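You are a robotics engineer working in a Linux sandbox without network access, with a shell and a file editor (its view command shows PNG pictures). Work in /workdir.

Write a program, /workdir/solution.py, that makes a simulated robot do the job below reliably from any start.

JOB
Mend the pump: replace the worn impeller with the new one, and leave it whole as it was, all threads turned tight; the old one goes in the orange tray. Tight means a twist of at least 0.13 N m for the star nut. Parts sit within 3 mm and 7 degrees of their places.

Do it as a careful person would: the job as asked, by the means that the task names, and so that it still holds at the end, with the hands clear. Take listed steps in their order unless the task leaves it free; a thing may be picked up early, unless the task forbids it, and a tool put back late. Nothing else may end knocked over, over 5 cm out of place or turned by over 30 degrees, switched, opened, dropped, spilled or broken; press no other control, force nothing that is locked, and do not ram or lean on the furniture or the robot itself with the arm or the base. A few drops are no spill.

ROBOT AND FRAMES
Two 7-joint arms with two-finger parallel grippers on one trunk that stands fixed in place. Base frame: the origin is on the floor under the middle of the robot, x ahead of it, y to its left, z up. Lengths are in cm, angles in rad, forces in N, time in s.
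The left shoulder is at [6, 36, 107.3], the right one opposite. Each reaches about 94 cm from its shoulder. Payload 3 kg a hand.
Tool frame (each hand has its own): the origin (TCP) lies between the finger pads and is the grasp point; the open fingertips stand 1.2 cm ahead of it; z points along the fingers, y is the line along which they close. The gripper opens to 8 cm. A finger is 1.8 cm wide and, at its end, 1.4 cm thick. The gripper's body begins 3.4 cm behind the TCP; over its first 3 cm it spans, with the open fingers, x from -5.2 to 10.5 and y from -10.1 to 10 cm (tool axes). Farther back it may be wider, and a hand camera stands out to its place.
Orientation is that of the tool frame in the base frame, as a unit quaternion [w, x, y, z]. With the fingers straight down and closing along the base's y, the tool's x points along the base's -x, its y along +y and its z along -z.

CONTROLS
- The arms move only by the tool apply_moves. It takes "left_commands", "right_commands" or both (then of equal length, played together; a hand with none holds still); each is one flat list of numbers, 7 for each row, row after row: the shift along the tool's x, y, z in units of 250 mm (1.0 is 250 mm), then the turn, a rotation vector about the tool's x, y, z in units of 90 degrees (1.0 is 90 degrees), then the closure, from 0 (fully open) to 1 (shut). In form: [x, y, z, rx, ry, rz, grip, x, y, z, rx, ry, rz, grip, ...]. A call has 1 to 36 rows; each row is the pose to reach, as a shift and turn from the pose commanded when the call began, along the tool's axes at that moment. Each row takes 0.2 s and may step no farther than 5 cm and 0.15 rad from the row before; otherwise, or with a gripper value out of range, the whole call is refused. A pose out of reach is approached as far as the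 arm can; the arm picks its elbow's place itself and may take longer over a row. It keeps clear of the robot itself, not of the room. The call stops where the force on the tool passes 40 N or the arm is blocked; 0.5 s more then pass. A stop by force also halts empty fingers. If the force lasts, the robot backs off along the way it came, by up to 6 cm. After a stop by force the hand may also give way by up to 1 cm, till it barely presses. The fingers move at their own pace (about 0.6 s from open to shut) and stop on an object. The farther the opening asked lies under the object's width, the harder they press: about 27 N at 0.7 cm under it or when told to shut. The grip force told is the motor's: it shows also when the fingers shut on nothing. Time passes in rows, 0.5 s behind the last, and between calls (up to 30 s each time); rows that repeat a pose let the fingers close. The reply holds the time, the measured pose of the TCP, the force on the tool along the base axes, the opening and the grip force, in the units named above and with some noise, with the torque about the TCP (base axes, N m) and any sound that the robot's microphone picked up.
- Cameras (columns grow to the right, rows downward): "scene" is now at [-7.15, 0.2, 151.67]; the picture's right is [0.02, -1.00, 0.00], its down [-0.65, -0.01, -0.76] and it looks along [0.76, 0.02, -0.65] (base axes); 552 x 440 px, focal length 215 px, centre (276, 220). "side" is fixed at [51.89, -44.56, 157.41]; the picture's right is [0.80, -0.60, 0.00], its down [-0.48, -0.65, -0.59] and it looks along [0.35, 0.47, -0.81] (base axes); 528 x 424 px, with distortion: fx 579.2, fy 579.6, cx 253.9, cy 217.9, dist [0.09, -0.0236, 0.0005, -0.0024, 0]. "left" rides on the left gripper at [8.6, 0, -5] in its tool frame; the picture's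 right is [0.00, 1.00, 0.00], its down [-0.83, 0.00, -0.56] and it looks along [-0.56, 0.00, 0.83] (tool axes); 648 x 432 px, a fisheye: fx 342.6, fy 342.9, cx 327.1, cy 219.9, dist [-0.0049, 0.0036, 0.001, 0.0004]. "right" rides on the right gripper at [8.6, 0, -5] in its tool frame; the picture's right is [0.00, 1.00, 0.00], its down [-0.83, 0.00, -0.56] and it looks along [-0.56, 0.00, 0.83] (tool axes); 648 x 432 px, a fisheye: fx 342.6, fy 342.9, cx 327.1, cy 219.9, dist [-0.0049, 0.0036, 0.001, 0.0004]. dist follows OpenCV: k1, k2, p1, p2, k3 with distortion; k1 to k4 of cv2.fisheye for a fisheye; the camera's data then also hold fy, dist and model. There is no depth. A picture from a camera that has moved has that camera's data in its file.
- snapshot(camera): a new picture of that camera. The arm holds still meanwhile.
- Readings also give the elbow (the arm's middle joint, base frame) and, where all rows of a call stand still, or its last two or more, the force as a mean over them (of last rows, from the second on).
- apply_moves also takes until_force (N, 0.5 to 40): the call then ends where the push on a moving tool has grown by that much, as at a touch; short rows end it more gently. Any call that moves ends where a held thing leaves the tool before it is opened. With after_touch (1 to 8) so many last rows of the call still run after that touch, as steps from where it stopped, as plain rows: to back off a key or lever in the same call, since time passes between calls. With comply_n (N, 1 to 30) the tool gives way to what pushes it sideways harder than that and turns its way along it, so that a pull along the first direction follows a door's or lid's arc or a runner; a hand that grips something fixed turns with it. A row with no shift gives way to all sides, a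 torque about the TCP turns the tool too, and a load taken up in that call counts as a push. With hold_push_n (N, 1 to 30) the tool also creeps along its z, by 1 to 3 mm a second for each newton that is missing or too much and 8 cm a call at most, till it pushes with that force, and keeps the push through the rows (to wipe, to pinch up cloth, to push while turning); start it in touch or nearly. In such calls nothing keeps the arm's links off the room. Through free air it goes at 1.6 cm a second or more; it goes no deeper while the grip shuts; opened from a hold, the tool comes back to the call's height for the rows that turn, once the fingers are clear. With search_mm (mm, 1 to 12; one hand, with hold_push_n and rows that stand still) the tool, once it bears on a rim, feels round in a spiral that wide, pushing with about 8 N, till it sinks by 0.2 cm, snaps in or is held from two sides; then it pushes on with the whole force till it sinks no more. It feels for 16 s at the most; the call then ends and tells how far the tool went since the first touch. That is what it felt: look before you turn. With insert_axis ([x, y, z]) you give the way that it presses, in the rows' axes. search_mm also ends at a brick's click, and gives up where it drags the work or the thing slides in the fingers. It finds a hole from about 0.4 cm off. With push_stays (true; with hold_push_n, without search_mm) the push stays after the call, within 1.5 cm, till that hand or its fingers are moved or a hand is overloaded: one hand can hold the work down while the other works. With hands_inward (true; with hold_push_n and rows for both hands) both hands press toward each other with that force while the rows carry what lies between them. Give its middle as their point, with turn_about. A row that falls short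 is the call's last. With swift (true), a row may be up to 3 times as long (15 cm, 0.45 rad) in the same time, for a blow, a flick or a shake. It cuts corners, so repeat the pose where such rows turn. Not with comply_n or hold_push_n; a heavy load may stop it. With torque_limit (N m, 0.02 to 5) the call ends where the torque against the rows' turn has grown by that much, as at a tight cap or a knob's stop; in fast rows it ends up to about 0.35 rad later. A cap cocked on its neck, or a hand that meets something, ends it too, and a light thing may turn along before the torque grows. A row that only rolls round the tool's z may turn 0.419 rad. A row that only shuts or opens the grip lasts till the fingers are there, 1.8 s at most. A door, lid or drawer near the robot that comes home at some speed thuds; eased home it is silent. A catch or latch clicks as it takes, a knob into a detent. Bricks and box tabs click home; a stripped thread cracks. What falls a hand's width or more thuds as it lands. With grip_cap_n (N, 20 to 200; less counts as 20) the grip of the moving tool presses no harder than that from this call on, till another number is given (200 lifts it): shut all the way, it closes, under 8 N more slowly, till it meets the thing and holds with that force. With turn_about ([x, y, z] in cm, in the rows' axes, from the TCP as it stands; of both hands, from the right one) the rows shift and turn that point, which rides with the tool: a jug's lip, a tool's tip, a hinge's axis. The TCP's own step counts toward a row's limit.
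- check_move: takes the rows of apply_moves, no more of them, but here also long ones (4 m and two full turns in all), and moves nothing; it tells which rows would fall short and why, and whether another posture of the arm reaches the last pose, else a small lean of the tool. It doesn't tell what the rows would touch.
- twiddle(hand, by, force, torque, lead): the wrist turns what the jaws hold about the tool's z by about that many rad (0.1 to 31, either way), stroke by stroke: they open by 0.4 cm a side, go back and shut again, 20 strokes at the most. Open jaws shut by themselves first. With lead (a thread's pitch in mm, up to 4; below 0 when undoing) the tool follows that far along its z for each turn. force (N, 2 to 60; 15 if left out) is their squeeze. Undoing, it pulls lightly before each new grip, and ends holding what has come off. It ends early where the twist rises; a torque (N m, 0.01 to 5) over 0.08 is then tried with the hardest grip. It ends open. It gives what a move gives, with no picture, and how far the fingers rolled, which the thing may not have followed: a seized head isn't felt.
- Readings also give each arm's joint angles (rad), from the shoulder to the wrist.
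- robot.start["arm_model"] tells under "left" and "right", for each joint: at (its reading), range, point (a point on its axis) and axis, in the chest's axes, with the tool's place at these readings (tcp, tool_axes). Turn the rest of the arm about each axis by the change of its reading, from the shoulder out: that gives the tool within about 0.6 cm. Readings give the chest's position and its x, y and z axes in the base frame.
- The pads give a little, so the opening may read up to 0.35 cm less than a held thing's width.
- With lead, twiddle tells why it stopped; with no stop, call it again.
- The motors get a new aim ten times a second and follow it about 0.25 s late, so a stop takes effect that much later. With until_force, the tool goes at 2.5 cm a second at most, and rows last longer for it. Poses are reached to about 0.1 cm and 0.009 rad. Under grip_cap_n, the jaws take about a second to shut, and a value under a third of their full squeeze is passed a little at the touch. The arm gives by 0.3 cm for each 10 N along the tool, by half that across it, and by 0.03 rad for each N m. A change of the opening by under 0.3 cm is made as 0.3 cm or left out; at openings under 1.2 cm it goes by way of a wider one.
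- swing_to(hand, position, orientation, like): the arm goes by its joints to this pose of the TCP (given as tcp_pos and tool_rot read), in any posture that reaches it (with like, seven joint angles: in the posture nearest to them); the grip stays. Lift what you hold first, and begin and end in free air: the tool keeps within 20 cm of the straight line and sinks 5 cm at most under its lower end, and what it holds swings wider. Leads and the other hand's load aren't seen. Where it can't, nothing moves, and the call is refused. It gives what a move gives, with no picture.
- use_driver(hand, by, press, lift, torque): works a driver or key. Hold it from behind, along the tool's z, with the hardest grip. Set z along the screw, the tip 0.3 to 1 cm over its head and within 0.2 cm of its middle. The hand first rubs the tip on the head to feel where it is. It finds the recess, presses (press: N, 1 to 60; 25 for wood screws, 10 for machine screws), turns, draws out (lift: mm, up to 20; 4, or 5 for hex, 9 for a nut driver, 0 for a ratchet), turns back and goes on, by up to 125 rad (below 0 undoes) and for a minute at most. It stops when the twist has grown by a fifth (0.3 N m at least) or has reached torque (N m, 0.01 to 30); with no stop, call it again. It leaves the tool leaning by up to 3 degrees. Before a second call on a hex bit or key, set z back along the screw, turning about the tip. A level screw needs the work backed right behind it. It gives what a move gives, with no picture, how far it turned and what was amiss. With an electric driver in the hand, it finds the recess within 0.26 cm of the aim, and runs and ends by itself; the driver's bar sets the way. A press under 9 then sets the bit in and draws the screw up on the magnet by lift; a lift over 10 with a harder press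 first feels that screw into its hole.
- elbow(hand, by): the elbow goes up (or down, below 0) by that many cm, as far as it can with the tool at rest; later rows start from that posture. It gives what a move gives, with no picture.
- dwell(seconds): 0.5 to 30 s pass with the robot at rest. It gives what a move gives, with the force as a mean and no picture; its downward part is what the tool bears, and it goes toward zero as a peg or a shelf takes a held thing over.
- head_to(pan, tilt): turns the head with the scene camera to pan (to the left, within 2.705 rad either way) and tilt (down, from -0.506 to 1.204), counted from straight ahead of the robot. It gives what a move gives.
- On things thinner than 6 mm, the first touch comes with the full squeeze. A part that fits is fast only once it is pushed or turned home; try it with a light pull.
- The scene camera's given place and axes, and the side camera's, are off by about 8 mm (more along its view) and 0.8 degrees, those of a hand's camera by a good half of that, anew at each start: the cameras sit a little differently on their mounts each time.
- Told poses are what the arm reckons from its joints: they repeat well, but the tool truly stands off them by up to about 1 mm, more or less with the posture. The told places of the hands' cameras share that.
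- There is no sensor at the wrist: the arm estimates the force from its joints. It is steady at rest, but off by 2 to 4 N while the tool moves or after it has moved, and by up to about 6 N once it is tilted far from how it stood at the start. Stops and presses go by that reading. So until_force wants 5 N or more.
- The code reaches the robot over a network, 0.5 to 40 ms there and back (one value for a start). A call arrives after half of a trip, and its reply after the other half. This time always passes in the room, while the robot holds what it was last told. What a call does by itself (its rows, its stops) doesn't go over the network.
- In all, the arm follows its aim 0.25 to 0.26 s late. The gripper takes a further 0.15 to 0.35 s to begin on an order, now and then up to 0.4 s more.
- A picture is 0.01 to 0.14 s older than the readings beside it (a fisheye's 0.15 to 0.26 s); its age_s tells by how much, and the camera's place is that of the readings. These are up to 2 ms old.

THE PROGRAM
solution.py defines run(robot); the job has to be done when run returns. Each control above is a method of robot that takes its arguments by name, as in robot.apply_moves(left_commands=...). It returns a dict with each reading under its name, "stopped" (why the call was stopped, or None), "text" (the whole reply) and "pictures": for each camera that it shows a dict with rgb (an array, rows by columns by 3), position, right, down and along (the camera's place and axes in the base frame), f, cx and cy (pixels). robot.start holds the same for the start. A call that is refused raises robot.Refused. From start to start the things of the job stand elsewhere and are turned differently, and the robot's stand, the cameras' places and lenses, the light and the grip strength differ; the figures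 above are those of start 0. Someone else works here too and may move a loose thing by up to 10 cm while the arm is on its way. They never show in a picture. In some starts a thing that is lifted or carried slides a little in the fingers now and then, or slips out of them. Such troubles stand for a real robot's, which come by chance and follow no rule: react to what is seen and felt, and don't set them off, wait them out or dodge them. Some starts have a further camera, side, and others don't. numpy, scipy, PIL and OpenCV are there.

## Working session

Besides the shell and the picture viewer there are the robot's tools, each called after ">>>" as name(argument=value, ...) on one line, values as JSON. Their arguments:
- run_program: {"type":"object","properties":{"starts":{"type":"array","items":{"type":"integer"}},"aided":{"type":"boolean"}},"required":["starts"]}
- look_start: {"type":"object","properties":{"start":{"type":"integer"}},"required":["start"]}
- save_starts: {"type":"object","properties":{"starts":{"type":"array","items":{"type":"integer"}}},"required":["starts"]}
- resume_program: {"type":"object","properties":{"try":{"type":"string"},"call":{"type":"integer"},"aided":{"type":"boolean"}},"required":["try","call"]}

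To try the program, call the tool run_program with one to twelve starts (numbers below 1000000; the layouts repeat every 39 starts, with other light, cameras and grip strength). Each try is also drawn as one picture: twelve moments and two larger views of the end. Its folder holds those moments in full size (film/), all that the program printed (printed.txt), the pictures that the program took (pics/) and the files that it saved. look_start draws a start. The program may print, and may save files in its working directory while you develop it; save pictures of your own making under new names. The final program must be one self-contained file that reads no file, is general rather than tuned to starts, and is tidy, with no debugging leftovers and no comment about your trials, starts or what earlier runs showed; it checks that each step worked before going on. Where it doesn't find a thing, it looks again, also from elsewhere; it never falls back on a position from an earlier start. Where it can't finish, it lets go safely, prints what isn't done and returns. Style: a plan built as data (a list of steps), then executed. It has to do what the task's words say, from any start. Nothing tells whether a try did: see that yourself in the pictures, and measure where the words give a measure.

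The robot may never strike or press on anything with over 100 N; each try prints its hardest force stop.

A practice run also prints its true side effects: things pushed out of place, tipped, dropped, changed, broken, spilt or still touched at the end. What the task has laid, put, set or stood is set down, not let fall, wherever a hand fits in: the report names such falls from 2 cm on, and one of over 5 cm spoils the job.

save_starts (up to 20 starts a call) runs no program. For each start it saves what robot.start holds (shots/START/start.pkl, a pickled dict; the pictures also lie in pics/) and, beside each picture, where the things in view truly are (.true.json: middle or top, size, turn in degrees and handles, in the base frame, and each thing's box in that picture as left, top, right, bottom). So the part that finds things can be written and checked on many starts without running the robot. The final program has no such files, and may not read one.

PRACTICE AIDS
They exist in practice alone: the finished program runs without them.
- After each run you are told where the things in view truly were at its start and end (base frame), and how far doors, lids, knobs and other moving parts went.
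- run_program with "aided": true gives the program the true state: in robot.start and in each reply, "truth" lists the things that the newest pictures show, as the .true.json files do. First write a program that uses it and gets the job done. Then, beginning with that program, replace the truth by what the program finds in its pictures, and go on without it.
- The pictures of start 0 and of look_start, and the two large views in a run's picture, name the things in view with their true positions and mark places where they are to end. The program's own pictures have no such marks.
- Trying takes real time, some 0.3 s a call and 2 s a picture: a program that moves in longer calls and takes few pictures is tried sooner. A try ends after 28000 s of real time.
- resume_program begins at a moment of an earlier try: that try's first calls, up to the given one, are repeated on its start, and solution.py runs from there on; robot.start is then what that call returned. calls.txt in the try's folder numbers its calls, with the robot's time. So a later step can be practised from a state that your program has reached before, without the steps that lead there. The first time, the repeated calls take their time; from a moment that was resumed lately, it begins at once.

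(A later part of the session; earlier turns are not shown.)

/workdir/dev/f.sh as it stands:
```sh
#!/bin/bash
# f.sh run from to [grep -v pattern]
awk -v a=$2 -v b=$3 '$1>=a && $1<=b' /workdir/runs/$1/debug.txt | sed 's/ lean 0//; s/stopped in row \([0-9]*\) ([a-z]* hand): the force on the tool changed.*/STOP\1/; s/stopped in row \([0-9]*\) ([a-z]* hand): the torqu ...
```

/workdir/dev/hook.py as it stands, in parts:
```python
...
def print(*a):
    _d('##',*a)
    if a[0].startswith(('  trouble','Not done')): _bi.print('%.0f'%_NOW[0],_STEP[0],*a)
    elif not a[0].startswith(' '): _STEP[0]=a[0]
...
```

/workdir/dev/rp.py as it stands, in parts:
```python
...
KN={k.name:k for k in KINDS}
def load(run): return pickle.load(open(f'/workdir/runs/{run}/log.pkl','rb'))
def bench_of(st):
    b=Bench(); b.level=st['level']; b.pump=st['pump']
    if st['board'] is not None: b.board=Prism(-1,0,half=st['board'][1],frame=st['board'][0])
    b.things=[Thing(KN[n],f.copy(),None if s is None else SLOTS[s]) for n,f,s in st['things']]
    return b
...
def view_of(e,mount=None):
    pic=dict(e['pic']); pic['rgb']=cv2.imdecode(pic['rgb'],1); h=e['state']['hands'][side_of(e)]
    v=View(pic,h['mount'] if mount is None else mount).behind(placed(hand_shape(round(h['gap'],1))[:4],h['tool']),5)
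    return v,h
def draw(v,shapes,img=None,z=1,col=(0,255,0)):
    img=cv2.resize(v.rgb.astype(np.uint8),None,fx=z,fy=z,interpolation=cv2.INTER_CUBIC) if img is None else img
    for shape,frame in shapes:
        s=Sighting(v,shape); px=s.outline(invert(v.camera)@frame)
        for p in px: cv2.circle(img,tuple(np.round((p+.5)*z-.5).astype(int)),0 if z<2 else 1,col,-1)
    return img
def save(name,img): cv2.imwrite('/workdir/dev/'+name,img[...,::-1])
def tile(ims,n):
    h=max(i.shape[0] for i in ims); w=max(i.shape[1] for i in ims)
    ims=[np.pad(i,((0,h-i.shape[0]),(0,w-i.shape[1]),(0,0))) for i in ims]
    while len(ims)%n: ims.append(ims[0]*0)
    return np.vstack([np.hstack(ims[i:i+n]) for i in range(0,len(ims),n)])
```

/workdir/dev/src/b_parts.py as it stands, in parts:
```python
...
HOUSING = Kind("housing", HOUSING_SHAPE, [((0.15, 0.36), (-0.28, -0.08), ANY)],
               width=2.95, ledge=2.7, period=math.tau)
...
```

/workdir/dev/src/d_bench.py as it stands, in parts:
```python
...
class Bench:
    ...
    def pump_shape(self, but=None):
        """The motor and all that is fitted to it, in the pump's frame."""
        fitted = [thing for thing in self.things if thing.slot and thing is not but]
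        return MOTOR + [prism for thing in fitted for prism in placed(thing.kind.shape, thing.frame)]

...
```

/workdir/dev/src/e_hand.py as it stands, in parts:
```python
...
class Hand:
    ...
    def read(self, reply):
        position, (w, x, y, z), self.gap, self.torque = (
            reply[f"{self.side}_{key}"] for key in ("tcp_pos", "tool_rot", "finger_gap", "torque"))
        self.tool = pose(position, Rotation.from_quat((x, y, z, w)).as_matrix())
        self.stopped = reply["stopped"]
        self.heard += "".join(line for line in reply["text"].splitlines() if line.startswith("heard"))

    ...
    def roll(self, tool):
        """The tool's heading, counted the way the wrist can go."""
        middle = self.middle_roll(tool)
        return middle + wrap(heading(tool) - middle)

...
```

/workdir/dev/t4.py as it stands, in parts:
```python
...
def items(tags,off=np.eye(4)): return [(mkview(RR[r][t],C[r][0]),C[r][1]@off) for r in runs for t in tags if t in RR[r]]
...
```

```bash
cd /workdir && grep -n -A2 "^twiddle\|^tq\|^before\|^after" runs/014_start1/printed.txt | sed 's/z \[[^]]*\] //; s/p \[[^]]*\] //; s/stop stopped in row \([0-9]*\).*/STOP\1/' | grep -v "stops so far: 1, the hardest at 40 N'\]$" | cut -c1-200 | head -44; sed -n 108,124p runs/014_start1/solution.py | cut -c1-250
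```

```text
65:before t 619.7 F [-2.3, -0.9, 1.3] T [0.07, -0.05, 0.16] gap 1.98 gf 38.4 stop None
66:tq 0.2 yaw -7.8 t 621.2 F [-1.1, -0.6, -0.8] T [0.03, -0.26, -0.01] gap 1.94 gf 39.5 STOP5
68-   rt448   housing [76.6, 16.0, 82.0] -90.0 0;   tar nut [66.1, 43.0, 75.8] 55.0 0;   tar nut [65.9, 38.5, 75.8] 88.0 0;   tar nut [74.6, 12.6, 83.1] 31.0 0;   p motor [77.1, 16.0, 79.2] -90.0 0;
69:after t 622.8 F [-1.1, -1.2, -0.8] T [0.05, -0.22, 0.06] gap 1.94 gf 39.3 stop None
70:before t 627.5 F [-1.7, -1.2, -0.5] T [0.04, -0.1, 0.0] gap 1.98 gf 38.7 stop None
71:tq 0.3 yaw -8.9 t 629.5 F [-0.9, -0.5, 0.6] T [0.11, -0.03, -0.05] gap 1.94 gf 38.6 STOP5
73-   rt476   housing [76.6, 16.0, 82.0] -90.0 0;   tar nut [66.1, 43.0, 75.8] 55.0 0;   tar nut [65.9, 38.5, 75.8] 88.0 0;   tar nut [74.6, 12.6, 83.1] 30.0 0;   p motor [77.1, 16.0, 79.2] -90.0 0;
74:after t 631.1 F [-0.5, -1.0, 0.2] T [0.13, -0.07, 0.03] gap 1.94 gf 39.5 stop None
75:before t 636.2 F [-2.0, -0.3, 0.0] T [0.06, -0.18, 0.03] gap 1.98 gf 38.9 stop None
76:tq 0.45 yaw -16.8 t 639.4 F [-3.7, 1.2, 0.4] T [-0.04, -0.23, 0.06] gap 1.94 gf 39.8 STOP9
78-   rt510   housing [76.6, 16.0, 82.0] -90.0 0;   tar nut [66.1, 43.0, 75.8] 55.0 0;   tar nut [65.9, 38.5, 75.8] 88.0 0;   tar nut [74.6, 12.6, 83.1] 25.0 0;   p motor [77.1, 16.0, 79.2] -91.0 0;
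79:after t 640.9 F [-2.6, -0.3, -1.1] T [-0.16, -0.26, 0.09] gap 1.94 gf 39.2 stop None
80:before t 646.0 F [-3.1, -0.3, -2.4] T [0.0, -0.11, 0.06] gap 2.0 gf 38.7 stop None
81:tq 0.7 yaw -39.7 t 651.4 F [-3.9, 2.6, -0.5] T [-0.17, 0.06, 0.37] gap 2.0 gf 39.4 stop None
83-   rt552   housing [76.6, 16.0, 82.0] -90.0 0;   tar nut [66.1, 43.0, 75.8] 55.0 0;   tar nut [65.9, 38.5, 75.8] 88.0 0;   tar nut [74.6, 12.6, 83.1] 22.0 0;   p motor [77.1, 16.0, 79.2] -91.0 0;
84:after t 652.9 F [-3.7, 2.5, -0.6] T [-0.19, 0.06, 0.34] gap 2.0 gf 38.5 stop None
85:before t 658.7 F [-2.3, -0.9, 0.2] T [0.08, -0.14, 0.0] gap 2.0 gf 39.0 stop None
86:tq 1.0 yaw -39.6 t 663.2 F [-5.0, -1.9, 1.1] T [0.37, -0.05, 0.38] gap 2.0 gf 38.9 stop None
88-   rt588   housing [76.6, 16.0, 82.0] -90.0 0;   tar nut [66.1, 43.0, 75.8] 55.0 0;   tar nut [65.9, 38.5, 75.8] 88.0 0;   tar nut [74.6, 12.6, 83.1] 20.0 0;   p motor [77.1, 16.0, 79.2] -91.0 0;
89:after t 664.7 F [-4.0, -1.9, 0.8] T [0.33, -0.05, 0.32] gap 2.0 gf 38.8 stop None
90:before t 670.6 F [-3.7, 0.0, -1.4] T [-0.01, -0.4, 0.09] gap 2.0 gf 38.9 stop None
91:tq 2.0 yaw -39.4 t 674.8 F [-1.5, -0.3, -0.4] T [-0.28, -0.43, 0.3] gap 2.0 gf 38.7 stop None
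93-   rt622   housing [76.6, 16.0, 82.0] -90.0 0;   tar nut [66.1, 43.0, 75.8] 55.0 0;   tar nut [65.9, 38.5, 75.8] 88.0 0;   tar nut [74.6, 12.6, 83.1] 19.0 0;   p motor [77.1, 16.0, 79.2] -91.0 0;
94:after t 676.3 F [-2.8, 1.5, 0.3] T [-0.15, -0.41, 0.18] gap 2.0 gf 39.0 stop None
95-grip t 688.2 F [0.2, 1.5, 1.2] T [-0.03, 0.01, 0.14] gap 2.0 gf 38.9 stop None
96-nut search t 700.8 F [-2.6, -1.4, 2.3] T [0.4, -0.21, 0.21] gap 2.0 gf 38.6 STOP2
--
135:twiddle 0.15 t 808.0 F [-2.4, 1.1, 1.4] T [-0.09, -0.22, 0.04] gap 3.26 gf 0.1 stop the twist at the wrist rose to the torque asked for
136-['stops so far: 1, the hardest at 40 N', 'fingers rolled: 0.017', 'strokes: 2']
137-   rt926   housing [76.6, 16.0, 82.0] -90.0 0;   tar nut [66.1, 43.0, 75.8] 55.0 0;   tar nut [74.6, 19.4, 83.1] 52.0 0;   tar nut [74.6, 12.5, 83.1] 20.0 0;   p motor [77.1, 16.0, 79.2] -90.0 0;
138:twiddle 0.25 t 815.2 F [-1.4, -1.1, 0.3] T [0.12, -0.08, 0.17] gap 3.23 gf 0.0 stop None
139-['stops so far: 1, the hardest at 40 N', 'fingers rolled: 0.506', 'strokes: 1']
140-   rt946   housing [76.6, 16.0, 82.0] -90.0 0;   tar nut [66.1, 43.0, 75.8] 55.0 0;   tar nut [74.7, 19.4, 83.1] 51.0 0;   tar nut [74.6, 12.6, 83.1] 19.0 0;   p motor [77.1, 16.0, 79.2] -91.0 0;
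141:twiddle 0.4 t 823.0 F [-0.5, 2.3, -0.9] T [-0.25, -0.24, -0.02] gap 3.23 gf 0.0 stop None
142-['stops so far: 1, the hardest at 40 N', 'fingers rolled: 0.506', 'strokes: 1']
143-   rt966   housing [76.6, 16.0, 82.0] -90.0 0;   tar nut [66.1, 43.0, 75.8] 55.0 0;   tar nut [74.7, 19.4, 83.1] 51.0 0;   tar nut [74.6, 12.6, 83.1] 19.0 0;   p motor [77.1, 16.0, 79.2] -91.0 0;
--
186:before t 943.7 F [-1.9, 0.6, 0.4] T [-0.01, -0.02, -0.11] gap 2.0 gf 39.3 stop None
187:tq 0.3 yaw -2.2 t 944.7 F [-2.9, 0.5, -0.2] T [0.21, -0.28, 0.03] gap 2.0 gf 38.9 STOP3
189-   rt1212   housing [76.6, 16.0, 82.0] -90.0 0;   tar nut [81.2, 16.0, 83.1] -35.0 0;   tar nut [74.6, 19.4, 83.1] 52.0 0;   tar nut [74.6, 12.5, 83.1] 20.0 0;   p motor [77.1, 16.0, 79.2] -90.0 0
190:after t 946.2 F [-2.9, 1.9, -0.2] T [0.22, -0.29, 0.13] gap 2.0 gf 39.6 stop None
191:before t 951.3 F [0.6, -1.0, -0.3] T [0.17, -0.04, -0.03] gap 2.0 gf 39.1 stop None
192:tq 0.3 yaw -3.2 t 952.4 F [-2.2, 2.0, 1.8] T [-0.34, 0.13, -0.05] gap 2.0 gf 38.7 STOP3
194-   rt1233   housing [76.5, 15.9, 82.0] -90.0 0;   tar nut [81.2, 15.9, 83.1] -35.0 0;   tar nut [74.6, 19.4, 83.1] 52.0 0;   tar nut [74.6, 12.5, 83.1] 20.0 0;   p motor [77.1, 15.9, 79.2] -90.0 0
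            L.go(n+[0.2,0.1,1.1],Rm,hold=1); search(5,4,'nut'); n[:2]=L.p[:2]
        else:
            L.go(L.p+[0,0,-1.3],step=0.15,until_force=5); L.say('nut touch'); tr(L.last,N)
        snap('nut%d set'%k)
        z0=L.p[2]
        for i in range(14):
            strokes(L,-d(sw),4,1 if i<3 else 3,G,O,torque_limit=0.3); L.say('strokes %d'%i); print(extra(L.last)); tr(L.last,N)
            if L.last['stopped']: break
            L.go([n[0],n[1],max(83.85,z0-0.06*max(0,i-1))],Rm)
        snap('nut%d tight'%k)
        for i in range(3):
            L.last=robot.dwell(seconds=1); L.say('dwell')
        L.jaw(2.45); 
        for i in range(2):
            L.last=robot.dwell(seconds=1); L.say('dwell open'); 
        tr(L.last,N)
        if k==1:
```

```bash
cd /workdir && cat > /tmp/t2.py <<'EOF'
import pickle,sys,numpy as np,math,glob
from scipy.spatial.transform import Rotation as R
# for each tighten test: grip force, nut rotation in the 20-degree stroke, cumulative rotation, twist measure
for run in sys.argv[1:]:
    L=pickle.load(open(f'/workdir/runs/{run}/log.pkl','rb'))['log']
    def nut(e):
        p=np.array(e['left_tcp_pos']); c=[t for t in e['truth'] or [] if t['name']=='star nut' and np.linalg.norm(np.array(t['centre'][:2])-p[:2])<1]
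        return c[0]['yaw'] if c else np.nan
    out={}
    for i,e in enumerate(L):
        if e['name']=='dwell' and L[i-1]['name']=='apply_moves' and L[i-1]['left_grasp_force']>10:
            a,b,c,d=L[i-2],L[i-1],e,L[i+2]
            out.setdefault(e['step'],[]).append('%.0f:%.0f/%.2f/%.2f'%(nut(a),nut(d)-nut(a),b['left_torque'][2]-d['left_torque'][2],c['left_torque'][2]-d['left_torque'][2])); gf=b['left_grasp_force']
    print(run,'gf',gf)
    for k,v in out.items(): print('  ',k[-5:],len(v),' '.join(v[:9]),'...',v[-1])
EOF
python3 /tmp/t2.py 016_start1 017_start39 017_start51 017_start42 017_start64 017_start41 017_start44 017_start46 017_start49
```

```text
016_start1 gf 38.4
   nut 1 1 51:-5/0.45/0.27 ... 51:-5/0.45/0.27
   nut 2 5 -138:-20/-0.02/-0.01 -68:-15/0.33/0.14 -83:-1/0.18/0.08 -84:-1/0.05/0.00 -84:-1/0.43/0.24 ... -84:-1/0.43/0.24
   nut 3 6 -75:-20/0.01/-0.01 -22:-20/-0.07/-0.04 29:-19/-0.02/-0.02 80:-20/0.02/0.03 -40:-2/0.35/0.16 -42:-6/0.22/0.26 ... -42:-6/0.22/0.26
017_start39 gf 44.2
   nut 1 2 134:-17/0.41/0.19 118:-13/0.45/0.24 ... 118:-13/0.45/0.24
   nut 2 2 -19:-20/0.15/0.10 -38:-15/0.34/0.21 ... -38:-15/0.34/0.21
   nut 3 3 171:-1/0.30/0.19 170:0/0.11/0.07 170:-1/0.38/0.25 ... 170:-1/0.38/0.25
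017_start51 gf 42.8
   nut 1 3 -69:-1/0.01/-0.07 -69:-7/0.37/0.14 -76:-3/0.31/0.25 ... -76:-3/0.31/0.25
   nut 2 1 -68:-7/0.28/0.25 ... -68:-7/0.28/0.25
   nut 3 3 -102:-1/0.12/0.05 -103:-1/0.23/0.08 -104:-4/0.43/0.31 ... -104:-4/0.43/0.31
017_start42 gf 23.3
   nut 1 12 -78:0/0.12/0.00 -79:-1/0.14/0.09 -79:-1/0.17/0.09 -80:-1/0.10/0.05 -80:0/0.17/0.08 -80:-1/0.17/0.11 -81:0/0.10/0.02 -83:0/0.01/-0.08 -83:-1/0.12/0.09 ... -88:0/0.24/0.20
   nut 2 41 -45:-4/0.06/0.05 -49:-6/0.22/0.11 -55:-8/0.13/0.08 -63:-1/0.12/0.08 -64:0/-0.02/-0.02 -64:-1/0.19/0.09 -65:-1/0.17/0.08 -66:0/0.06/0.00 -67:0/0.11/0.01 ... -81:-1/0.21/0.20
   nut 3 4 48:0/0.27/0.14 48:0/0.16/0.09 48:0/0.05/0.00 46:-1/0.40/0.32 ... 46:-1/0.40/0.32
017_start64 gf 23.4
   nut 1 32 -54:-4/0.04/-0.03 -57:-2/0.09/0.06 -59:0/0.20/0.15 -59:-1/0.18/0.10 -60:0/0.07/-0.04 -61:0/-0.01/-0.01 -63:-1/0.14/0.10 -64:-1/0.12/0.05 -64:-1/0.14/0.07 ... -73:-1/0.28/0.23
   nut 2 9 7:-20/-0.01/0.00 -73:-20/0.13/0.12 -93:-15/0.06/0.02 -130:-1/0.08/0.07 -131:0/-0.04/-0.08 -133:-2/0.02/-0.03 -135:-2/0.14/0.07 -137:0/0.08/0.04 -137:0/0.26/0.21 ... -137:0/0.26/0.21
   nut 3 35 -94:-1/0.16/0.13 -95:0/0.12/0.07 -95:0/-0.02/-0.10 -96:0/0.26/0.11 -96:-1/0.15/0.17 -97:0/-0.06/-0.07 -97:0/0.32/0.02 -100:0/0.18/0.10 -100:0/0.21/0.13 ... -115:0/0.30/0.22
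017_start41 gf 22.2
   nut 1 25 62:-1/-0.02/0.04 56:0/0.09/-0.02 56:-1/0.18/0.09 56:-1/0.17/0.15 55:0/0.02/-0.01 54:-1/0.13/0.09 54:-1/0.10/0.06 53:0/0.08/0.03 52:-1/0.17/0.13 ... 47:-1/0.33/0.23
   nut 2 48 165:-20/0.00/-0.02 -65:-1/0.16/0.15 -66:0/0.14/0.10 -66:-1/0.15/0.08 -67:0/0.10/0.03 -69:0/0.21/0.14 -69:-1/0.16/0.10 -70:0/0.03/0.00 -71:-1/-0.02/0.00 ... -93:0/0.10/0.04
017_start44 gf 31.5
   nut 1 12 32:-21/-0.08/-0.07 67:-1/0.22/0.13 66:-2/0.21/0.14 64:-1/0.14/0.10 64:-1/0.18/0.12 64:-2/0.23/0.14 63:-1/0.15/0.14 62:0/0.09/0.04 61:-1/0.22/0.18 ... 59:-1/0.27/0.23
   nut 2 13 69:-20/-0.03/-0.02 -55:-1/0.04/-0.01 -64:-1/0.29/0.15 -65:-2/0.21/0.11 -67:0/0.04/0.02 -67:-1/0.21/0.12 -68:-1/0.23/0.12 -69:0/0.06/0.03 -71:-1/0.01/-0.02 ... -74:-1/0.31/0.23
   nut 3 5 -66:0/0.19/0.13 -66:-3/0.12/0.02 -71:0/0.10/0.09 -71:-1/0.03/-0.04 -71:-1/0.30/0.27 ... -71:-1/0.30/0.27
017_start46 gf 23.5
   nut 1 36 52:-8/0.14/0.02 41:-3/0.13/0.07 38:0/0.08/-0.02 38:-1/0.01/-0.05 33:-1/0.16/0.08 32:0/0.12/0.04 31:-1/0.08/0.01 30:-1/0.14/0.12 30:-1/0.09/0.04 ... 18:0/0.29/0.27
   nut 2 48 -63:-3/0.17/0.10 -66:-1/0.01/0.00 -75:0/-0.02/-0.04 -75:-1/0.22/0.11 -76:-1/0.13/0.07 -77:0/0.05/-0.02 -79:0/0.07/0.02 -80:0/0.22/0.07 -80:-1/0.08/-0.01 ... -91:0/0.12/0.10
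017_start49 gf 23.8
   nut 1 23 -1:-20/-0.04/-0.04 -65:-1/0.16/0.09 -66:0/0.10/0.08 -66:-1/0.07/0.01 -66:-1/0.19/0.10 -67:0/0.16/0.13 -67:-1/0.06/0.02 -68:-1/0.18/0.10 -68:0/0.08/0.05 ... -78:-1/0.18/0.22
   nut 2 40 49:-20/0.02/0.02 -36:-14/0.21/0.08 -50:-1/0.17/0.12 -50:-1/0.09/0.05 -56:-1/0.21/0.16 -56:-1/0.14/0.10 -57:-1/0.09/0.05 -58:0/0.11/0.08 -58:0/0.18/0.11 ... -69:-1/0.27/0.23
   nut 3 15 80:-20/-0.01/-0.02 162:-20/-0.02/-0.03 -55:-1/0.26/0.11 -56:0/0.23/0.09 -56:0/0.06/0.03 -57:0/0.10/0.10 -57:-1/0.21/0.10 -57:-1/0.12/0.13 -58:-1/0.16/0.09 ... -60:-1/0.27/0.22
```

```bash
cd /workdir && echo S57; dev/f.sh 017_start57 620 775 ' pic | n[13] ' 170 | sed 's/ F \[[^]]*\]//' | cut -c1-420; dev/f.sh 017_start57 1105 1150 ' pic | n[13] '
```

```text
S57
  621.3   250 l n4 [77.13, 1.09, 87.0] yaw -30 lean 1 gap 2.17  
  621.3     fit refit_pump [0.044, -0.004, 0.0, 0.004] [0.59]
  621.3     fit in_its_slot [-0.014, -0.009, 0.177, -0.0] [0.96]
  621.3 ## put on the housing
  624.8   252 l n9 [69.25, 18.44, 83.3] yaw -20 gap 3.88  
  625.5     fit locate [-0.072, 0.086, 0.0, 0.002] [0.44]
  629.6   256 l n9 [69.46, 18.59, 79.3] yaw -20 gap 3.88 UF8 
  637.7   260 l n17 [76.84, 1.05, 88.3] yaw -21 gap 2.93  
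  637.7     fit measure_load [-0.02, 0.084, -0.034, -0.001, 0.015, -0.015] [0.42]
  637.7     things oran(82,-15) worn(84,-15) star(75,12) star(69,11) star(65,8)
  637.7     fit refit_pump [0.029, -0.019, 0.0, 0.001] [0.67]
  642.0   263 l n20 [76.83, 0.95, 87.28] yaw -22 gap 2.93 UF6 STOP8
  643.5   264 l n20 [76.83, 0.97, 87.26] yaw -22 gap 2.93 UF8 STOP4
  648.6   265 l n2 [76.92, 1.03, 83.8] yaw -21 gap 2.89 {'hold_push_n': 6, 'search_mm': 2} stopped in row 2 (left hand): it sank and bears again, or is
  648.6        ] | right_elbow: [-0.8, -40.51, 138.9] | left joints allow a turn about the tool's z of: [4.014, -2.094] | the left tool went since the first touch: [0.07,
  650.8   267 l n4 [76.88, 1.03, 87.78] yaw -21 gap 3.91  
  650.8     fit refit_pump [0.036, 0.027, 0.0, 0.007] [0.47]
  650.8     fit in_its_slot [-0.153, 0.002, -0.208, -0.005] [0.82]
  650.8 ##   trouble: the housing is not home
  654.6   269 l n9 [71.47, 1.12, 106.01] yaw -0 gap 7.94  
  655.4     things oran(82,-15) worn(84,-14) star(75,12) star(69,11) star(65,8)
  658.2   272 l n9 [76.89, 1.14, 88.11] yaw 0 gap 3.84  
  658.9     things oran(82,-15) worn(83,-15) star(75,12) star(69,11) star(65,8)
  658.9     fit refit_pump [-0.16, -0.092, 0.0, -0.006] [0.7]
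  658.9     fit in_its_slot [-0.007, -0.001, -0.197, -0.0] [0.8]
  663.8   276 l n8 [76.76, 0.94, 84.15] yaw 0 gap 3.84 UF8 
  669.6   279 l n15 [76.75, 0.91, 88.54] yaw -0 gap 2.93 UF14 
  672.3   281 l n5 [76.75, 0.91, 88.52] yaw -0 gap 2.93  
  672.3     fit measure_load [0.066, -0.001, -0.013, -0.002, -0.01, -0.002] [0.86]
  672.3     fit refit_pump [0.042, 0.033, 0.0, -0.005] [0.51]
  676.2   284 l n20 [76.94, 0.98, 87.7] yaw -0 gap 2.93 UF6 STOP7
  677.6   285 l n20 [76.92, 0.98, 87.68] yaw -0 gap 2.93 UF8 STOP4
  682.8   286 l n2 [76.78, 0.98, 84.18] yaw -0 gap 2.93 {'hold_push_n': 6, 'search_mm': 2} stopped in row 2 (left hand): it sank and bears again, or is
  682.8        right_elbow: [-0.8, -40.51, 138.9] | left joints allow a turn about the tool's z of: [4.363, -1.745] | the left tool went since the first touch: [-0.16, -0
  684.8   287 l n7 [76.83, 0.99, 88.36] yaw -1 gap 2.93  
  684.8     fit measure_load [0.001, -0.016, 0.011, -0.001, -0.005, -0.002] [0.86]
  684.8     fit refit_pump [-0.001, 0.003, 0.0, -0.005] [0.57]
  688.5   290 l n20 [76.9, 0.97, 87.72] yaw -1 gap 2.93 UF6 STOP7
  690.0   291 l n20 [76.9, 0.95, 87.71] yaw -1 gap 2.93 UF8 STOP5
  695.0   292 l n2 [76.8, 0.95, 84.19] yaw -0 gap 2.93 {'hold_push_n': 6, 'search_mm': 3} stopped in row 2 (left hand): it sank and bears again, or is 
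  695.0        3] | right_elbow: [-0.8, -40.51, 138.9] | left joints allow a turn about the tool's z of: [4.363, -1.745] | the left tool went since the first touch: [-0.1
  697.0   293 l n7 [76.92, 1.0, 88.41] yaw -1 lean 1 gap 2.93  
  697.0     fit measure_load [-0.014, -0.025, -0.007, 0.0, -0.002, -0.001] [0.84]
  697.0     things oran(82,-15) worn(84,-15) star(75,12) star(69,11) star(65,8)
  697.0     fit refit_pump [0.032, -0.016, 0.0, -0.004] [0.56]
  701.0   296 l n20 [76.87, 0.98, 87.68] yaw -1 lean 1 gap 2.93 UF6 STOP7
  702.3   297 l n20 [76.85, 0.97, 87.66] yaw -1 gap 2.93 UF8 STOP4
  708.1   298 l n2 [76.77, 0.97, 84.18] yaw 0 gap 2.93 {'hold_push_n': 6, 'search_mm': 4} stopped in row 2 (left hand): it sank and bears again, or is 
  708.1        ] | right_elbow: [-0.8, -40.51, 138.9] | left joints allow a turn about the tool's z of: [4.363, -1.745] | the left tool went since the first touch: [-0.07
  708.1 ##   trouble: the housing does not go on
  712.6   299 l n19 [69.27, 18.55, 82.17] yaw -1 lean 1 gap 2.93  
  712.6     fit measure_load [0.016, -0.005, 0.001, -0.001, -0.006, 0.001] [0.87]
  712.6     things oran(82,-15) worn(84,-15) star(69,11) star(65,8) star(75,12)
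  716.2   302 l n6 [69.35, 18.55, 79.75] yaw -1 lean 1 gap 2.93 UF6 
  717.4   303 l n10 [69.32, 18.54, 79.62] yaw -1 lean 1 gap 2.93 UF6 STOP3
  719.9   305 l n4 [69.25, 18.58, 83.64] yaw -1 lean 1 gap 3.84  
  719.9     things oran(82,-15) hous(69,19) worn(84,-15) star(69,11) star(65,8) star(75,12)
  719.9     fit locate [-0.119, 0.015, 0.0, 0.004] [0.42]
  723.2   307 l n12 [71.43, 1.24, 106.02] yaw -0 gap 8.02  
  724.0     things oran(82,-15) hous(69,19) worn(84,-14) star(69,11) star(65,8) star(75,12)
  727.4   310 l n12 [69.44, 18.46, 83.2] yaw -10 gap 3.84  
  728.2     fit locate [-0.106, 0.017, 0.0, -0.006] [0.42]
  732.3   314 l n9 [69.42, 18.54, 79.3] yaw -10 gap 3.84 UF8 
  740.0   318 l n17 [76.89, 1.01, 88.42] yaw -10 gap 2.93  
  740.0     fit measure_load [0.072, 0.013, -0.11, 0.0, 0.021, -0.006] [0.52]
  740.0     things oran(82,-15) worn(84,-15) star(75,12) star(69,11) star(65,8)
  740.0     fit refit_pump [-0.007, 0.032, 0.0, 0.005] [0.7]
  744.2   321 l n20 [76.91, 0.97, 87.25] yaw -10 gap 2.93 UF6 STOP8
  748.8   322 l n20 [76.92, 0.97, 83.79] yaw -10 gap 2.89 UF8 STOP20
  751.3   324 l n4 [76.91, 0.95, 87.75] yaw -10 lean 1 gap 3.91  
  751.3     fit refit_pump [0.157, -0.024, -0.0, 0.011] [0.39]
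  751.3 ##   trouble: the pump does not look as it should
  754.5   326 l n9 [71.47, 1.19, 106.02] yaw -0 gap 7.98  
  755.3     things oran(82,-15) worn(84,-14) star(75,12) star(69,11) star(65,8)
  755.3 ## screw on star nut 1
  759.0   329 l n11 [75.16, 12.39, 80.5] yaw -50 gap 2.96  
  759.8     fit locate [-0.057, -0.029, -0.0, -0.0] [0.69]
  763.7   333 l n8 [75.33, 12.46, 76.56] yaw -50 gap 2.96 UF8 
  771.1   337 l n16 [74.27, -2.44, 85.73] yaw -100 gap 2.01  
  771.1     fit measure_load [-0.229, 0.006, -0.021, 0.0, -0.001, -0.0] [0.49]
  771.1     things oran(82,-15) worn(83,-15) star(65,8) star(69,11)
  771.1     fit refit_pump [0.262, 0.157, 0.0, 0.009] [0.53]
  773.3 ##   trouble: the star nut has slid in the fingers
 1106.4   483 l n8 [64.77, 8.02, 76.81] yaw -30 lean 11 gap 2.93 F [1.3, -1.9, 1.4] UF8 
 1114.0   487 l n17 [81.28, 0.97, 85.82] yaw -20 lean 11 gap 1.98 F [0.1, 0.2, 1.5]  
 1114.0     fit measure_load [-0.297, -0.0, -0.024, 0.0, -0.001, -0.0] [0.65]
 1114.0     things oran(82,-15) worn(83,-15)
 1114.0     fit refit_pump [-0.162, 0.066, -0.0, -0.003] [0.23]
 1114.0 ##   trouble: the pump does not look as it should
 1119.2   489 l n14 [75.27, 12.6, 79.67] yaw -40 lean 11 gap 1.98 F [0.5, -1.2, -0.1]  
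 1119.2     fit measure_load [-0.198, 0.001, -0.011, 0.0, 0.001, -0.001] [0.37]
 1122.4   492 l n5 [75.22, 12.56, 77.24] yaw -40 lean 11 gap 1.98 F [-0.4, -0.7, 0.4] UF6 
 1124.5   493 l n11 [75.26, 12.55, 76.63] yaw -40 lean 11 gap 1.98 F [0.2, -1.3, 1.2] UF6 STOP8
 1127.0   495 l n4 [75.25, 12.57, 80.61] yaw -40 lean 11 gap 2.96 F [0.3, -0.2, 0.0]  
 1127.0     things oran(82,-15) worn(83,-15) star(75,13)
 1127.0     fit locate [-0.051, -0.045, 0.0, -0.0] [0.75]
 1131.2   498 l n11 [71.39, 1.17, 105.99] yaw 0 gap 7.98 F [0.0, 0.5, 1.1]  
 1132.0     things oran(82,-15) worn(84,-14) star(75,12)
 1135.6   501 l n11 [75.3, 12.4, 80.73] yaw -40 lean 11 gap 2.96 F [0.6, -0.6, -0.3]  
 1136.3     fit locate [-0.042, -0.018, 0.0, -0.0] [0.69]
 1140.2   505 l n8 [75.26, 12.5, 76.74] yaw -40 lean 10 gap 2.96 F [-0.4, 1.0, 0.6] UF8 
 1147.4   509 l n15 [81.2, 1.0, 85.89] yaw -20 lean 11 gap 1.98 F [1.5, -0.4, -0.4]  
 1147.4     fit measure_load [-0.258, -0.015, -0.02, 0.0, -0.001, -0.0] [0.6]
 1147.4     things oran(82,-15) worn(83,-15)
 1147.4     fit refit_pump [-0.153, 0.086, -0.0, 0.004] [0.22]
 1147.4 ##   trouble: the pump does not look as it should
```

```bash
cd /workdir && grep -h -A1 "search_mm" runs/017_*/debug.txt | grep -v search_mm | grep -v '^--' | sed 's/.*| \([^|]*|[^|]*|[^|]*\)$/\1/' | cut -c1-300 | head -30; echo; grep -c search_mm runs/017_*/debug.txt; echo S44; grep -B6 -A4 "passed\|40 N\|blocked" runs/017_start44/debug.txt | grep -v '|' | cut -c1-260 | head -40
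```

```text
chest axes: [[1.0, 0.0, 0.0001], [0.0, 1.0, -0.0001], [-0.0001, 0.0001, 1.0]] | head pan, tilt: [-0.131, 0.6] | stopped in row 2 (left hand): it sank and bears again, or is held from two sides; the commanded pose is now the measured one
chest axes: [[1.0, 0.0, 0.0], [0.0, 1.0, 0.0], [0.0, 0.0, 1.0]] | head pan, tilt: [0.162, 0.843] | stopped in row 2 (left hand): it sank and bears again, or is held from two sides; the commanded pose is now the measured one
chest axes: [[1.0, 0.0, 0.0], [0.0, 1.0, 0.0], [0.0, 0.0, 1.0]] | head pan, tilt: [0.162, 0.843] | stopped in row 2 (left hand): it sank and bears again, or is held from two sides; the commanded pose is now the measured one
chest axes: [[1.0, 0.0, 0.0], [0.0, 1.0, 0.0], [0.0, 0.0, 1.0]] | head pan, tilt: [-0.023, 0.75] | stopped in row 2 (left hand): it sank and bears again, or is held from two sides; the commanded pose is now the measured one
chest axes: [[1.0, -0.0001, 0.0001], [0.0001, 1.0, 0.0], [-0.0001, 0.0, 1.0]] | head pan, tilt: [-0.155, 0.628] | stopped in row 2 (left hand): it sank and bears again, or is held from two sides; the commanded pose is now the measured one
chest axes: [[1.0, 0.0, 0.0], [0.0, 1.0, 0.0], [0.0, 0.0, 1.0]] | head pan, tilt: [-0.155, 0.628] | stopped in row 2 (left hand): it sank and bears again, or is held from two sides; the commanded pose is now the measured one
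chest axes: [[1.0, 0.0, 0.0], [0.0, 1.0, 0.0], [0.0, 0.0, 1.0]] | head pan, tilt: [-0.155, 0.628] | stopped in row 2 (left hand): it sank and bears again, or is held from two sides; the commanded pose is now the measured one
chest axes: [[1.0, 0.0, 0.0], [0.0, 1.0, 0.0], [0.0, 0.0, 1.0]] | head pan, tilt: [-0.155, 0.628] | stopped in row 2 (left hand): it sank and bears again, or is held from two sides; the commanded pose is now the measured one
chest axes: [[1.0, 0.0, 0.0], [0.0, 1.0, 0.0], [0.0, 0.0, 1.0]] | head pan, tilt: [-0.155, 0.628] | stopped in row 2 (left hand): it sank and bears again, or is held from two sides; the commanded pose is now the measured one

runs/017_start39/debug.txt:1
runs/017_start41/debug.txt:0
runs/017_start42/debug.txt:2
runs/017_start44/debug.txt:0
runs/017_start46/debug.txt:0
runs/017_start49/debug.txt:1
runs/017_start51/debug.txt:0
runs/017_start56/debug.txt:0
runs/017_start57/debug.txt:5
runs/017_start64/debug.txt:0
S44
  523.6 pic 205
  523.6     things oran(88,6) hous(74,40) new (69,12) worn(85,5) keep(70,28) star(81,31) star(75,31) star(79,36)
  523.6     fit locate [-0.042, 0.037, -0.0, -0.0] [0.82]
  525.5   206 l n3 [68.59, 12.17, 81.68] yaw -20 lean 0 gap 2.55 F [-0.5, -0.1, 1.1]  
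  527.6   207 l n8 [68.68, 12.31, 77.75] yaw -20 lean 0 gap 2.55 F [-1.0, -0.6, 1.5] {'until_force': 8} 
  528.8   208 l n3 [68.66, 12.23, 77.73] yaw -20 lean 0 gap 2.55 F [-0.8, -0.2, 0.5]  
  529.9   209 l n1 [68.62, 12.11, 77.79] yaw -20 lean 0 gap 1.56 F [0.1, -0.6, 1.0]  stopped in row 1 (left hand): the force on the tool passed its limit at 40 N (the readings are from after the stop); the commanded pose is now the measured one
  531.0   210 l n3 [68.65, 12.14, 79.27] yaw -20 lean 0 gap 1.56 F [-0.6, -1.3, 1.0]  
  535.2   211 l n16 [82.11, 20.89, 85.96] yaw 0 lean 0 gap 1.56 F [-0.4, -0.8, 1.0]  
  535.2 pic 212
  535.2     fit measure_load [-0.054, -0.046, -0.011, 0.001, -0.0, -0.0] [0.73]
```

```bash
cd /workdir && cat > dev/tr.py <<'EOF'
"""truth of one thing over time, relative to the tool"""
import pickle,sys,numpy as np,math
from scipy.spatial.transform import Rotation as R
run,name,a,b=sys.argv[1],sys.argv[2],float(sys.argv[3]),float(sys.argv[4]); side=sys.argv[5] if sys.argv[5:] else 'left'
L=pickle.load(open(f'/workdir/runs/{run}/log.pkl','rb'))['log']; last=None
for i,e in enumerate(L,1):
    if a<=e['t']<=b and e['truth'] and side+'_tcp_pos' in e:
        p=np.array(e[side+'_tcp_pos']); M=R.from_quat(np.roll(e[side+'_tool_rot'],-1)).as_matrix()
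        c=sorted([t for t in e['truth'] if name in t['name'] and 'centre' in t],key=lambda t:np.linalg.norm(t['centre']-p))
        if not c: continue
        t=c[0]; held=e[side+'_grasp_force']>10
        s=f"{t['centre']} yaw {t['yaw']:.0f} tilt {t.get('tilt')} {t.get('foot_top_z')}"+(' in tool %s gap %.2f'%(np.round((t['centre']-p)@M,2),e[side+'_finger_gap']) if held else '')
        if s!=last: print(i,'%.0f'%e['t'],'z%.1f'%p[2],s)
        last=s
EOF
python3 dev/tr.py 017_start57 housing 440 470;python3 dev/tr.py 017_start57 housing 620 760 | head -42; cat > /tmp/v1.py <<'EOF'
exec(open('/workdir/dev/rp.py').read())
ims=[]; L=load('017_start57')['log']
for i in (254,261,268,488):
    e=L[i-1]; v,h=view_of(e); b=bench_of(e['state'])
    sh=[(b.pump_shape(),b.pump)]+[(t.kind.shape,t.frame) for t in b.things if t.kind is HOUSING and not t.slot]
    if h['load']: sh.append((KN[h['load'][0]].shape,h['tool']@h['load'][1]))
    ims.append(draw(v,sh))
save('o.png',tile(ims,2))
EOF
python3 /tmp/v1.py
```

```text
149 441 z76.9 [76.6, 1.0, 82.0] yaw -90 tilt 0 [79.7, 84.4] in tool [-14.63   0.07  -2.52] gap 1.98
150 442 z76.9 [76.6, 1.0, 82.0] yaw -90 tilt 0 [79.7, 84.4]
160 456 z84.2 [76.6, 0.9, 82.1] yaw -90 tilt 0 [79.7, 84.4] in tool [ 0.27 -0.06  2.06] gap 2.93
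161 459 z88.5 [76.6, 1.0, 86.4] yaw -90 tilt 0 [84.1, 88.8] in tool [ 0.27 -0.01  2.15] gap 2.93
162 460 z88.5 [76.6, 1.0, 86.4] yaw -90 tilt 0 [84.0, 88.8] in tool [ 0.26 -0.01  2.13] gap 2.93
163 464 z82.2 [68.9, 18.5, 80.1] yaw -90 tilt 0 [77.7, 82.4] in tool [0.28 0.03 2.05] gap 2.93
165 466 z82.3 [69.2, 18.6, 80.2] yaw -89 tilt 1 [77.8, 82.6] in tool [0.21 0.05 2.13] gap 2.93
166 468 z79.8 [69.1, 18.5, 77.6] yaw -89 tilt 1 [75.2, 80.1] in tool [ 0.25 -0.05  2.16] gap 2.93
167 469 z79.6 [69.1, 18.5, 77.5] yaw -89 tilt 0 [75.1, 79.9] in tool [ 0.26 -0.04  2.11] gap 2.93
168 470 z79.6 [69.1, 18.5, 77.4] yaw -89 tilt 0 [75.1, 79.8]
250 621 z87.0 [69.1, 18.5, 77.4] yaw -89 tilt 0 [75.1, 79.8]
258 632 z79.2 [69.1, 18.6, 77.5] yaw -89 tilt 0 [75.1, 79.8] in tool [ 0.25 -0.11  1.68] gap 2.93
259 633 z80.8 [69.1, 18.6, 79.0] yaw -89 tilt 0 [76.6, 81.3] in tool [ 0.26 -0.12  1.76] gap 2.93
260 638 z88.3 [76.5, 1.0, 86.6] yaw -91 tilt 0 [84.2, 88.9] in tool [ 0.3  -0.17  1.7 ] gap 2.93
262 640 z88.3 [76.4, 0.9, 86.6] yaw -92 tilt 1 [84.1, 89.0] in tool [ 0.3  -0.17  1.68] gap 2.93
263 642 z87.3 [76.5, 0.9, 85.5] yaw -92 tilt 1 [83.1, 88.0] in tool [ 0.3  -0.18  1.78] gap 2.93
264 644 z87.3 [76.5, 0.9, 85.5] yaw -92 tilt 1 [83.1, 87.9] in tool [ 0.29 -0.19  1.76] gap 2.93
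265 649 z83.8 [76.6, 1.0, 82.1] yaw -90 tilt 0 [79.7, 84.4] in tool [ 0.29 -0.14  1.7 ] gap 2.89
266 650 z83.8 [76.6, 1.0, 82.0] yaw -90 tilt 0 [79.7, 84.4]
278 666 z84.2 [76.6, 1.0, 82.1] yaw -90 tilt 0 [79.7, 84.4] in tool [0.18 0.04 2.08] gap 2.93
279 670 z88.5 [76.6, 0.9, 86.4] yaw -90 tilt 0 [84.0, 88.8] in tool [ 0.16 -0.02  2.14] gap 2.93
280 671 z88.5 [76.6, 1.0, 86.4] yaw -90 tilt 0 [84.0, 88.8] in tool [0.16 0.08 2.12] gap 2.93
281 672 z88.5 [76.6, 0.9, 86.4] yaw -90 tilt 0 [84.0, 88.8] in tool [ 0.16 -0.02  2.12] gap 2.93
283 674 z88.4 [76.7, 1.0, 86.3] yaw -90 tilt 1 [83.8, 88.7] in tool [ 0.23 -0.    2.07] gap 2.93
284 676 z87.7 [76.7, 1.0, 85.6] yaw -90 tilt 1 [83.2, 88.0] in tool [0.23 0.02 2.1 ] gap 2.93
285 678 z87.7 [76.7, 1.0, 85.6] yaw -90 tilt 0 [83.2, 87.9] in tool [0.22 0.02 2.08] gap 2.93
286 683 z84.2 [76.6, 1.0, 82.0] yaw -90 tilt 0 [79.7, 84.4] in tool [0.19 0.02 2.18] gap 2.93
287 685 z88.4 [76.6, 1.0, 86.3] yaw -91 tilt 1 [83.8, 88.7] in tool [0.21 0.01 2.06] gap 2.93
289 687 z88.5 [76.7, 1.0, 86.3] yaw -91 tilt 1 [83.9, 88.7] in tool [0.23 0.02 2.15] gap 2.93
290 688 z87.7 [76.7, 1.0, 85.6] yaw -91 tilt 1 [83.2, 88.0] in tool [0.18 0.02 2.12] gap 2.93
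291 690 z87.7 [76.7, 1.0, 85.6] yaw -90 tilt 0 [83.2, 88.0] in tool [0.2  0.04 2.11] gap 2.93
292 695 z84.2 [76.6, 1.0, 82.1] yaw -90 tilt 0 [79.7, 84.4] in tool [0.19 0.04 2.09] gap 2.93
293 697 z88.4 [76.7, 1.0, 86.3] yaw -91 tilt 1 [83.9, 88.7] in tool [ 0.19 -0.02  2.11] gap 2.93
295 699 z88.4 [76.7, 1.0, 86.3] yaw -91 tilt 1 [83.8, 88.7] in tool [ 0.19 -0.01  2.11] gap 2.93
296 701 z87.7 [76.7, 1.0, 85.5] yaw -91 tilt 1 [83.1, 88.0] in tool [0.15 0.02 2.18] gap 2.93
297 702 z87.7 [76.7, 1.0, 85.5] yaw -91 tilt 0 [83.1, 87.9] in tool [0.14 0.03 2.16] gap 2.93
298 708 z84.2 [76.6, 1.0, 82.1] yaw -90 tilt 0 [79.7, 84.4] in tool [0.16 0.03 2.08] gap 2.93
299 713 z82.2 [69.1, 18.6, 80.1] yaw -91 tilt 0 [77.7, 82.4] in tool [0.15 0.05 2.07] gap 2.93
301 714 z82.3 [69.1, 18.6, 80.2] yaw -91 tilt 1 [77.7, 82.6] in tool [0.16 0.04 2.07] gap 2.93
302 716 z79.8 [69.1, 18.6, 77.6] yaw -91 tilt 1 [75.2, 80.1] in tool [0.21 0.04 2.15] gap 2.93
303 717 z79.6 [69.1, 18.6, 77.5] yaw -91 tilt 1 [75.1, 79.9] in tool [0.18 0.05 2.12] gap 2.93
304 718 z79.6 [69.1, 18.6, 77.4] yaw -91 tilt 0 [75.1, 79.8]
316 734 z79.2 [69.1, 18.5, 77.4] yaw -91 tilt 0 [75.1, 79.8] in tool [ 0.3  -0.1   1.79] gap 2.93
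317 736 z80.7 [69.1, 18.5, 79.0] yaw -91 tilt 0 [76.6, 81.3] in tool [ 0.25 -0.09  1.71] gap 2.93
318 740 z88.4 [76.6, 1.0, 86.7] yaw -91 tilt 0 [84.3, 89.1] in tool [ 0.29 -0.06  1.72] gap 2.93
320 742 z88.2 [76.7, 0.9, 86.5] yaw -91 tilt 1 [84.0, 88.9] in tool [ 0.26 -0.08  1.71] gap 2.93
321 744 z87.2 [76.6, 1.0, 85.5] yaw -91 tilt 1 [83.1, 87.9] in tool [ 0.32 -0.03  1.75] gap 2.93
322 749 z83.8 [76.6, 1.0, 82.1] yaw -90 tilt 0 [79.7, 84.4] in tool [ 0.33 -0.03  1.69] gap 2.89
323 750 z83.8 [76.6, 1.0, 82.0] yaw -90 tilt 0 [79.7, 84.4]
```

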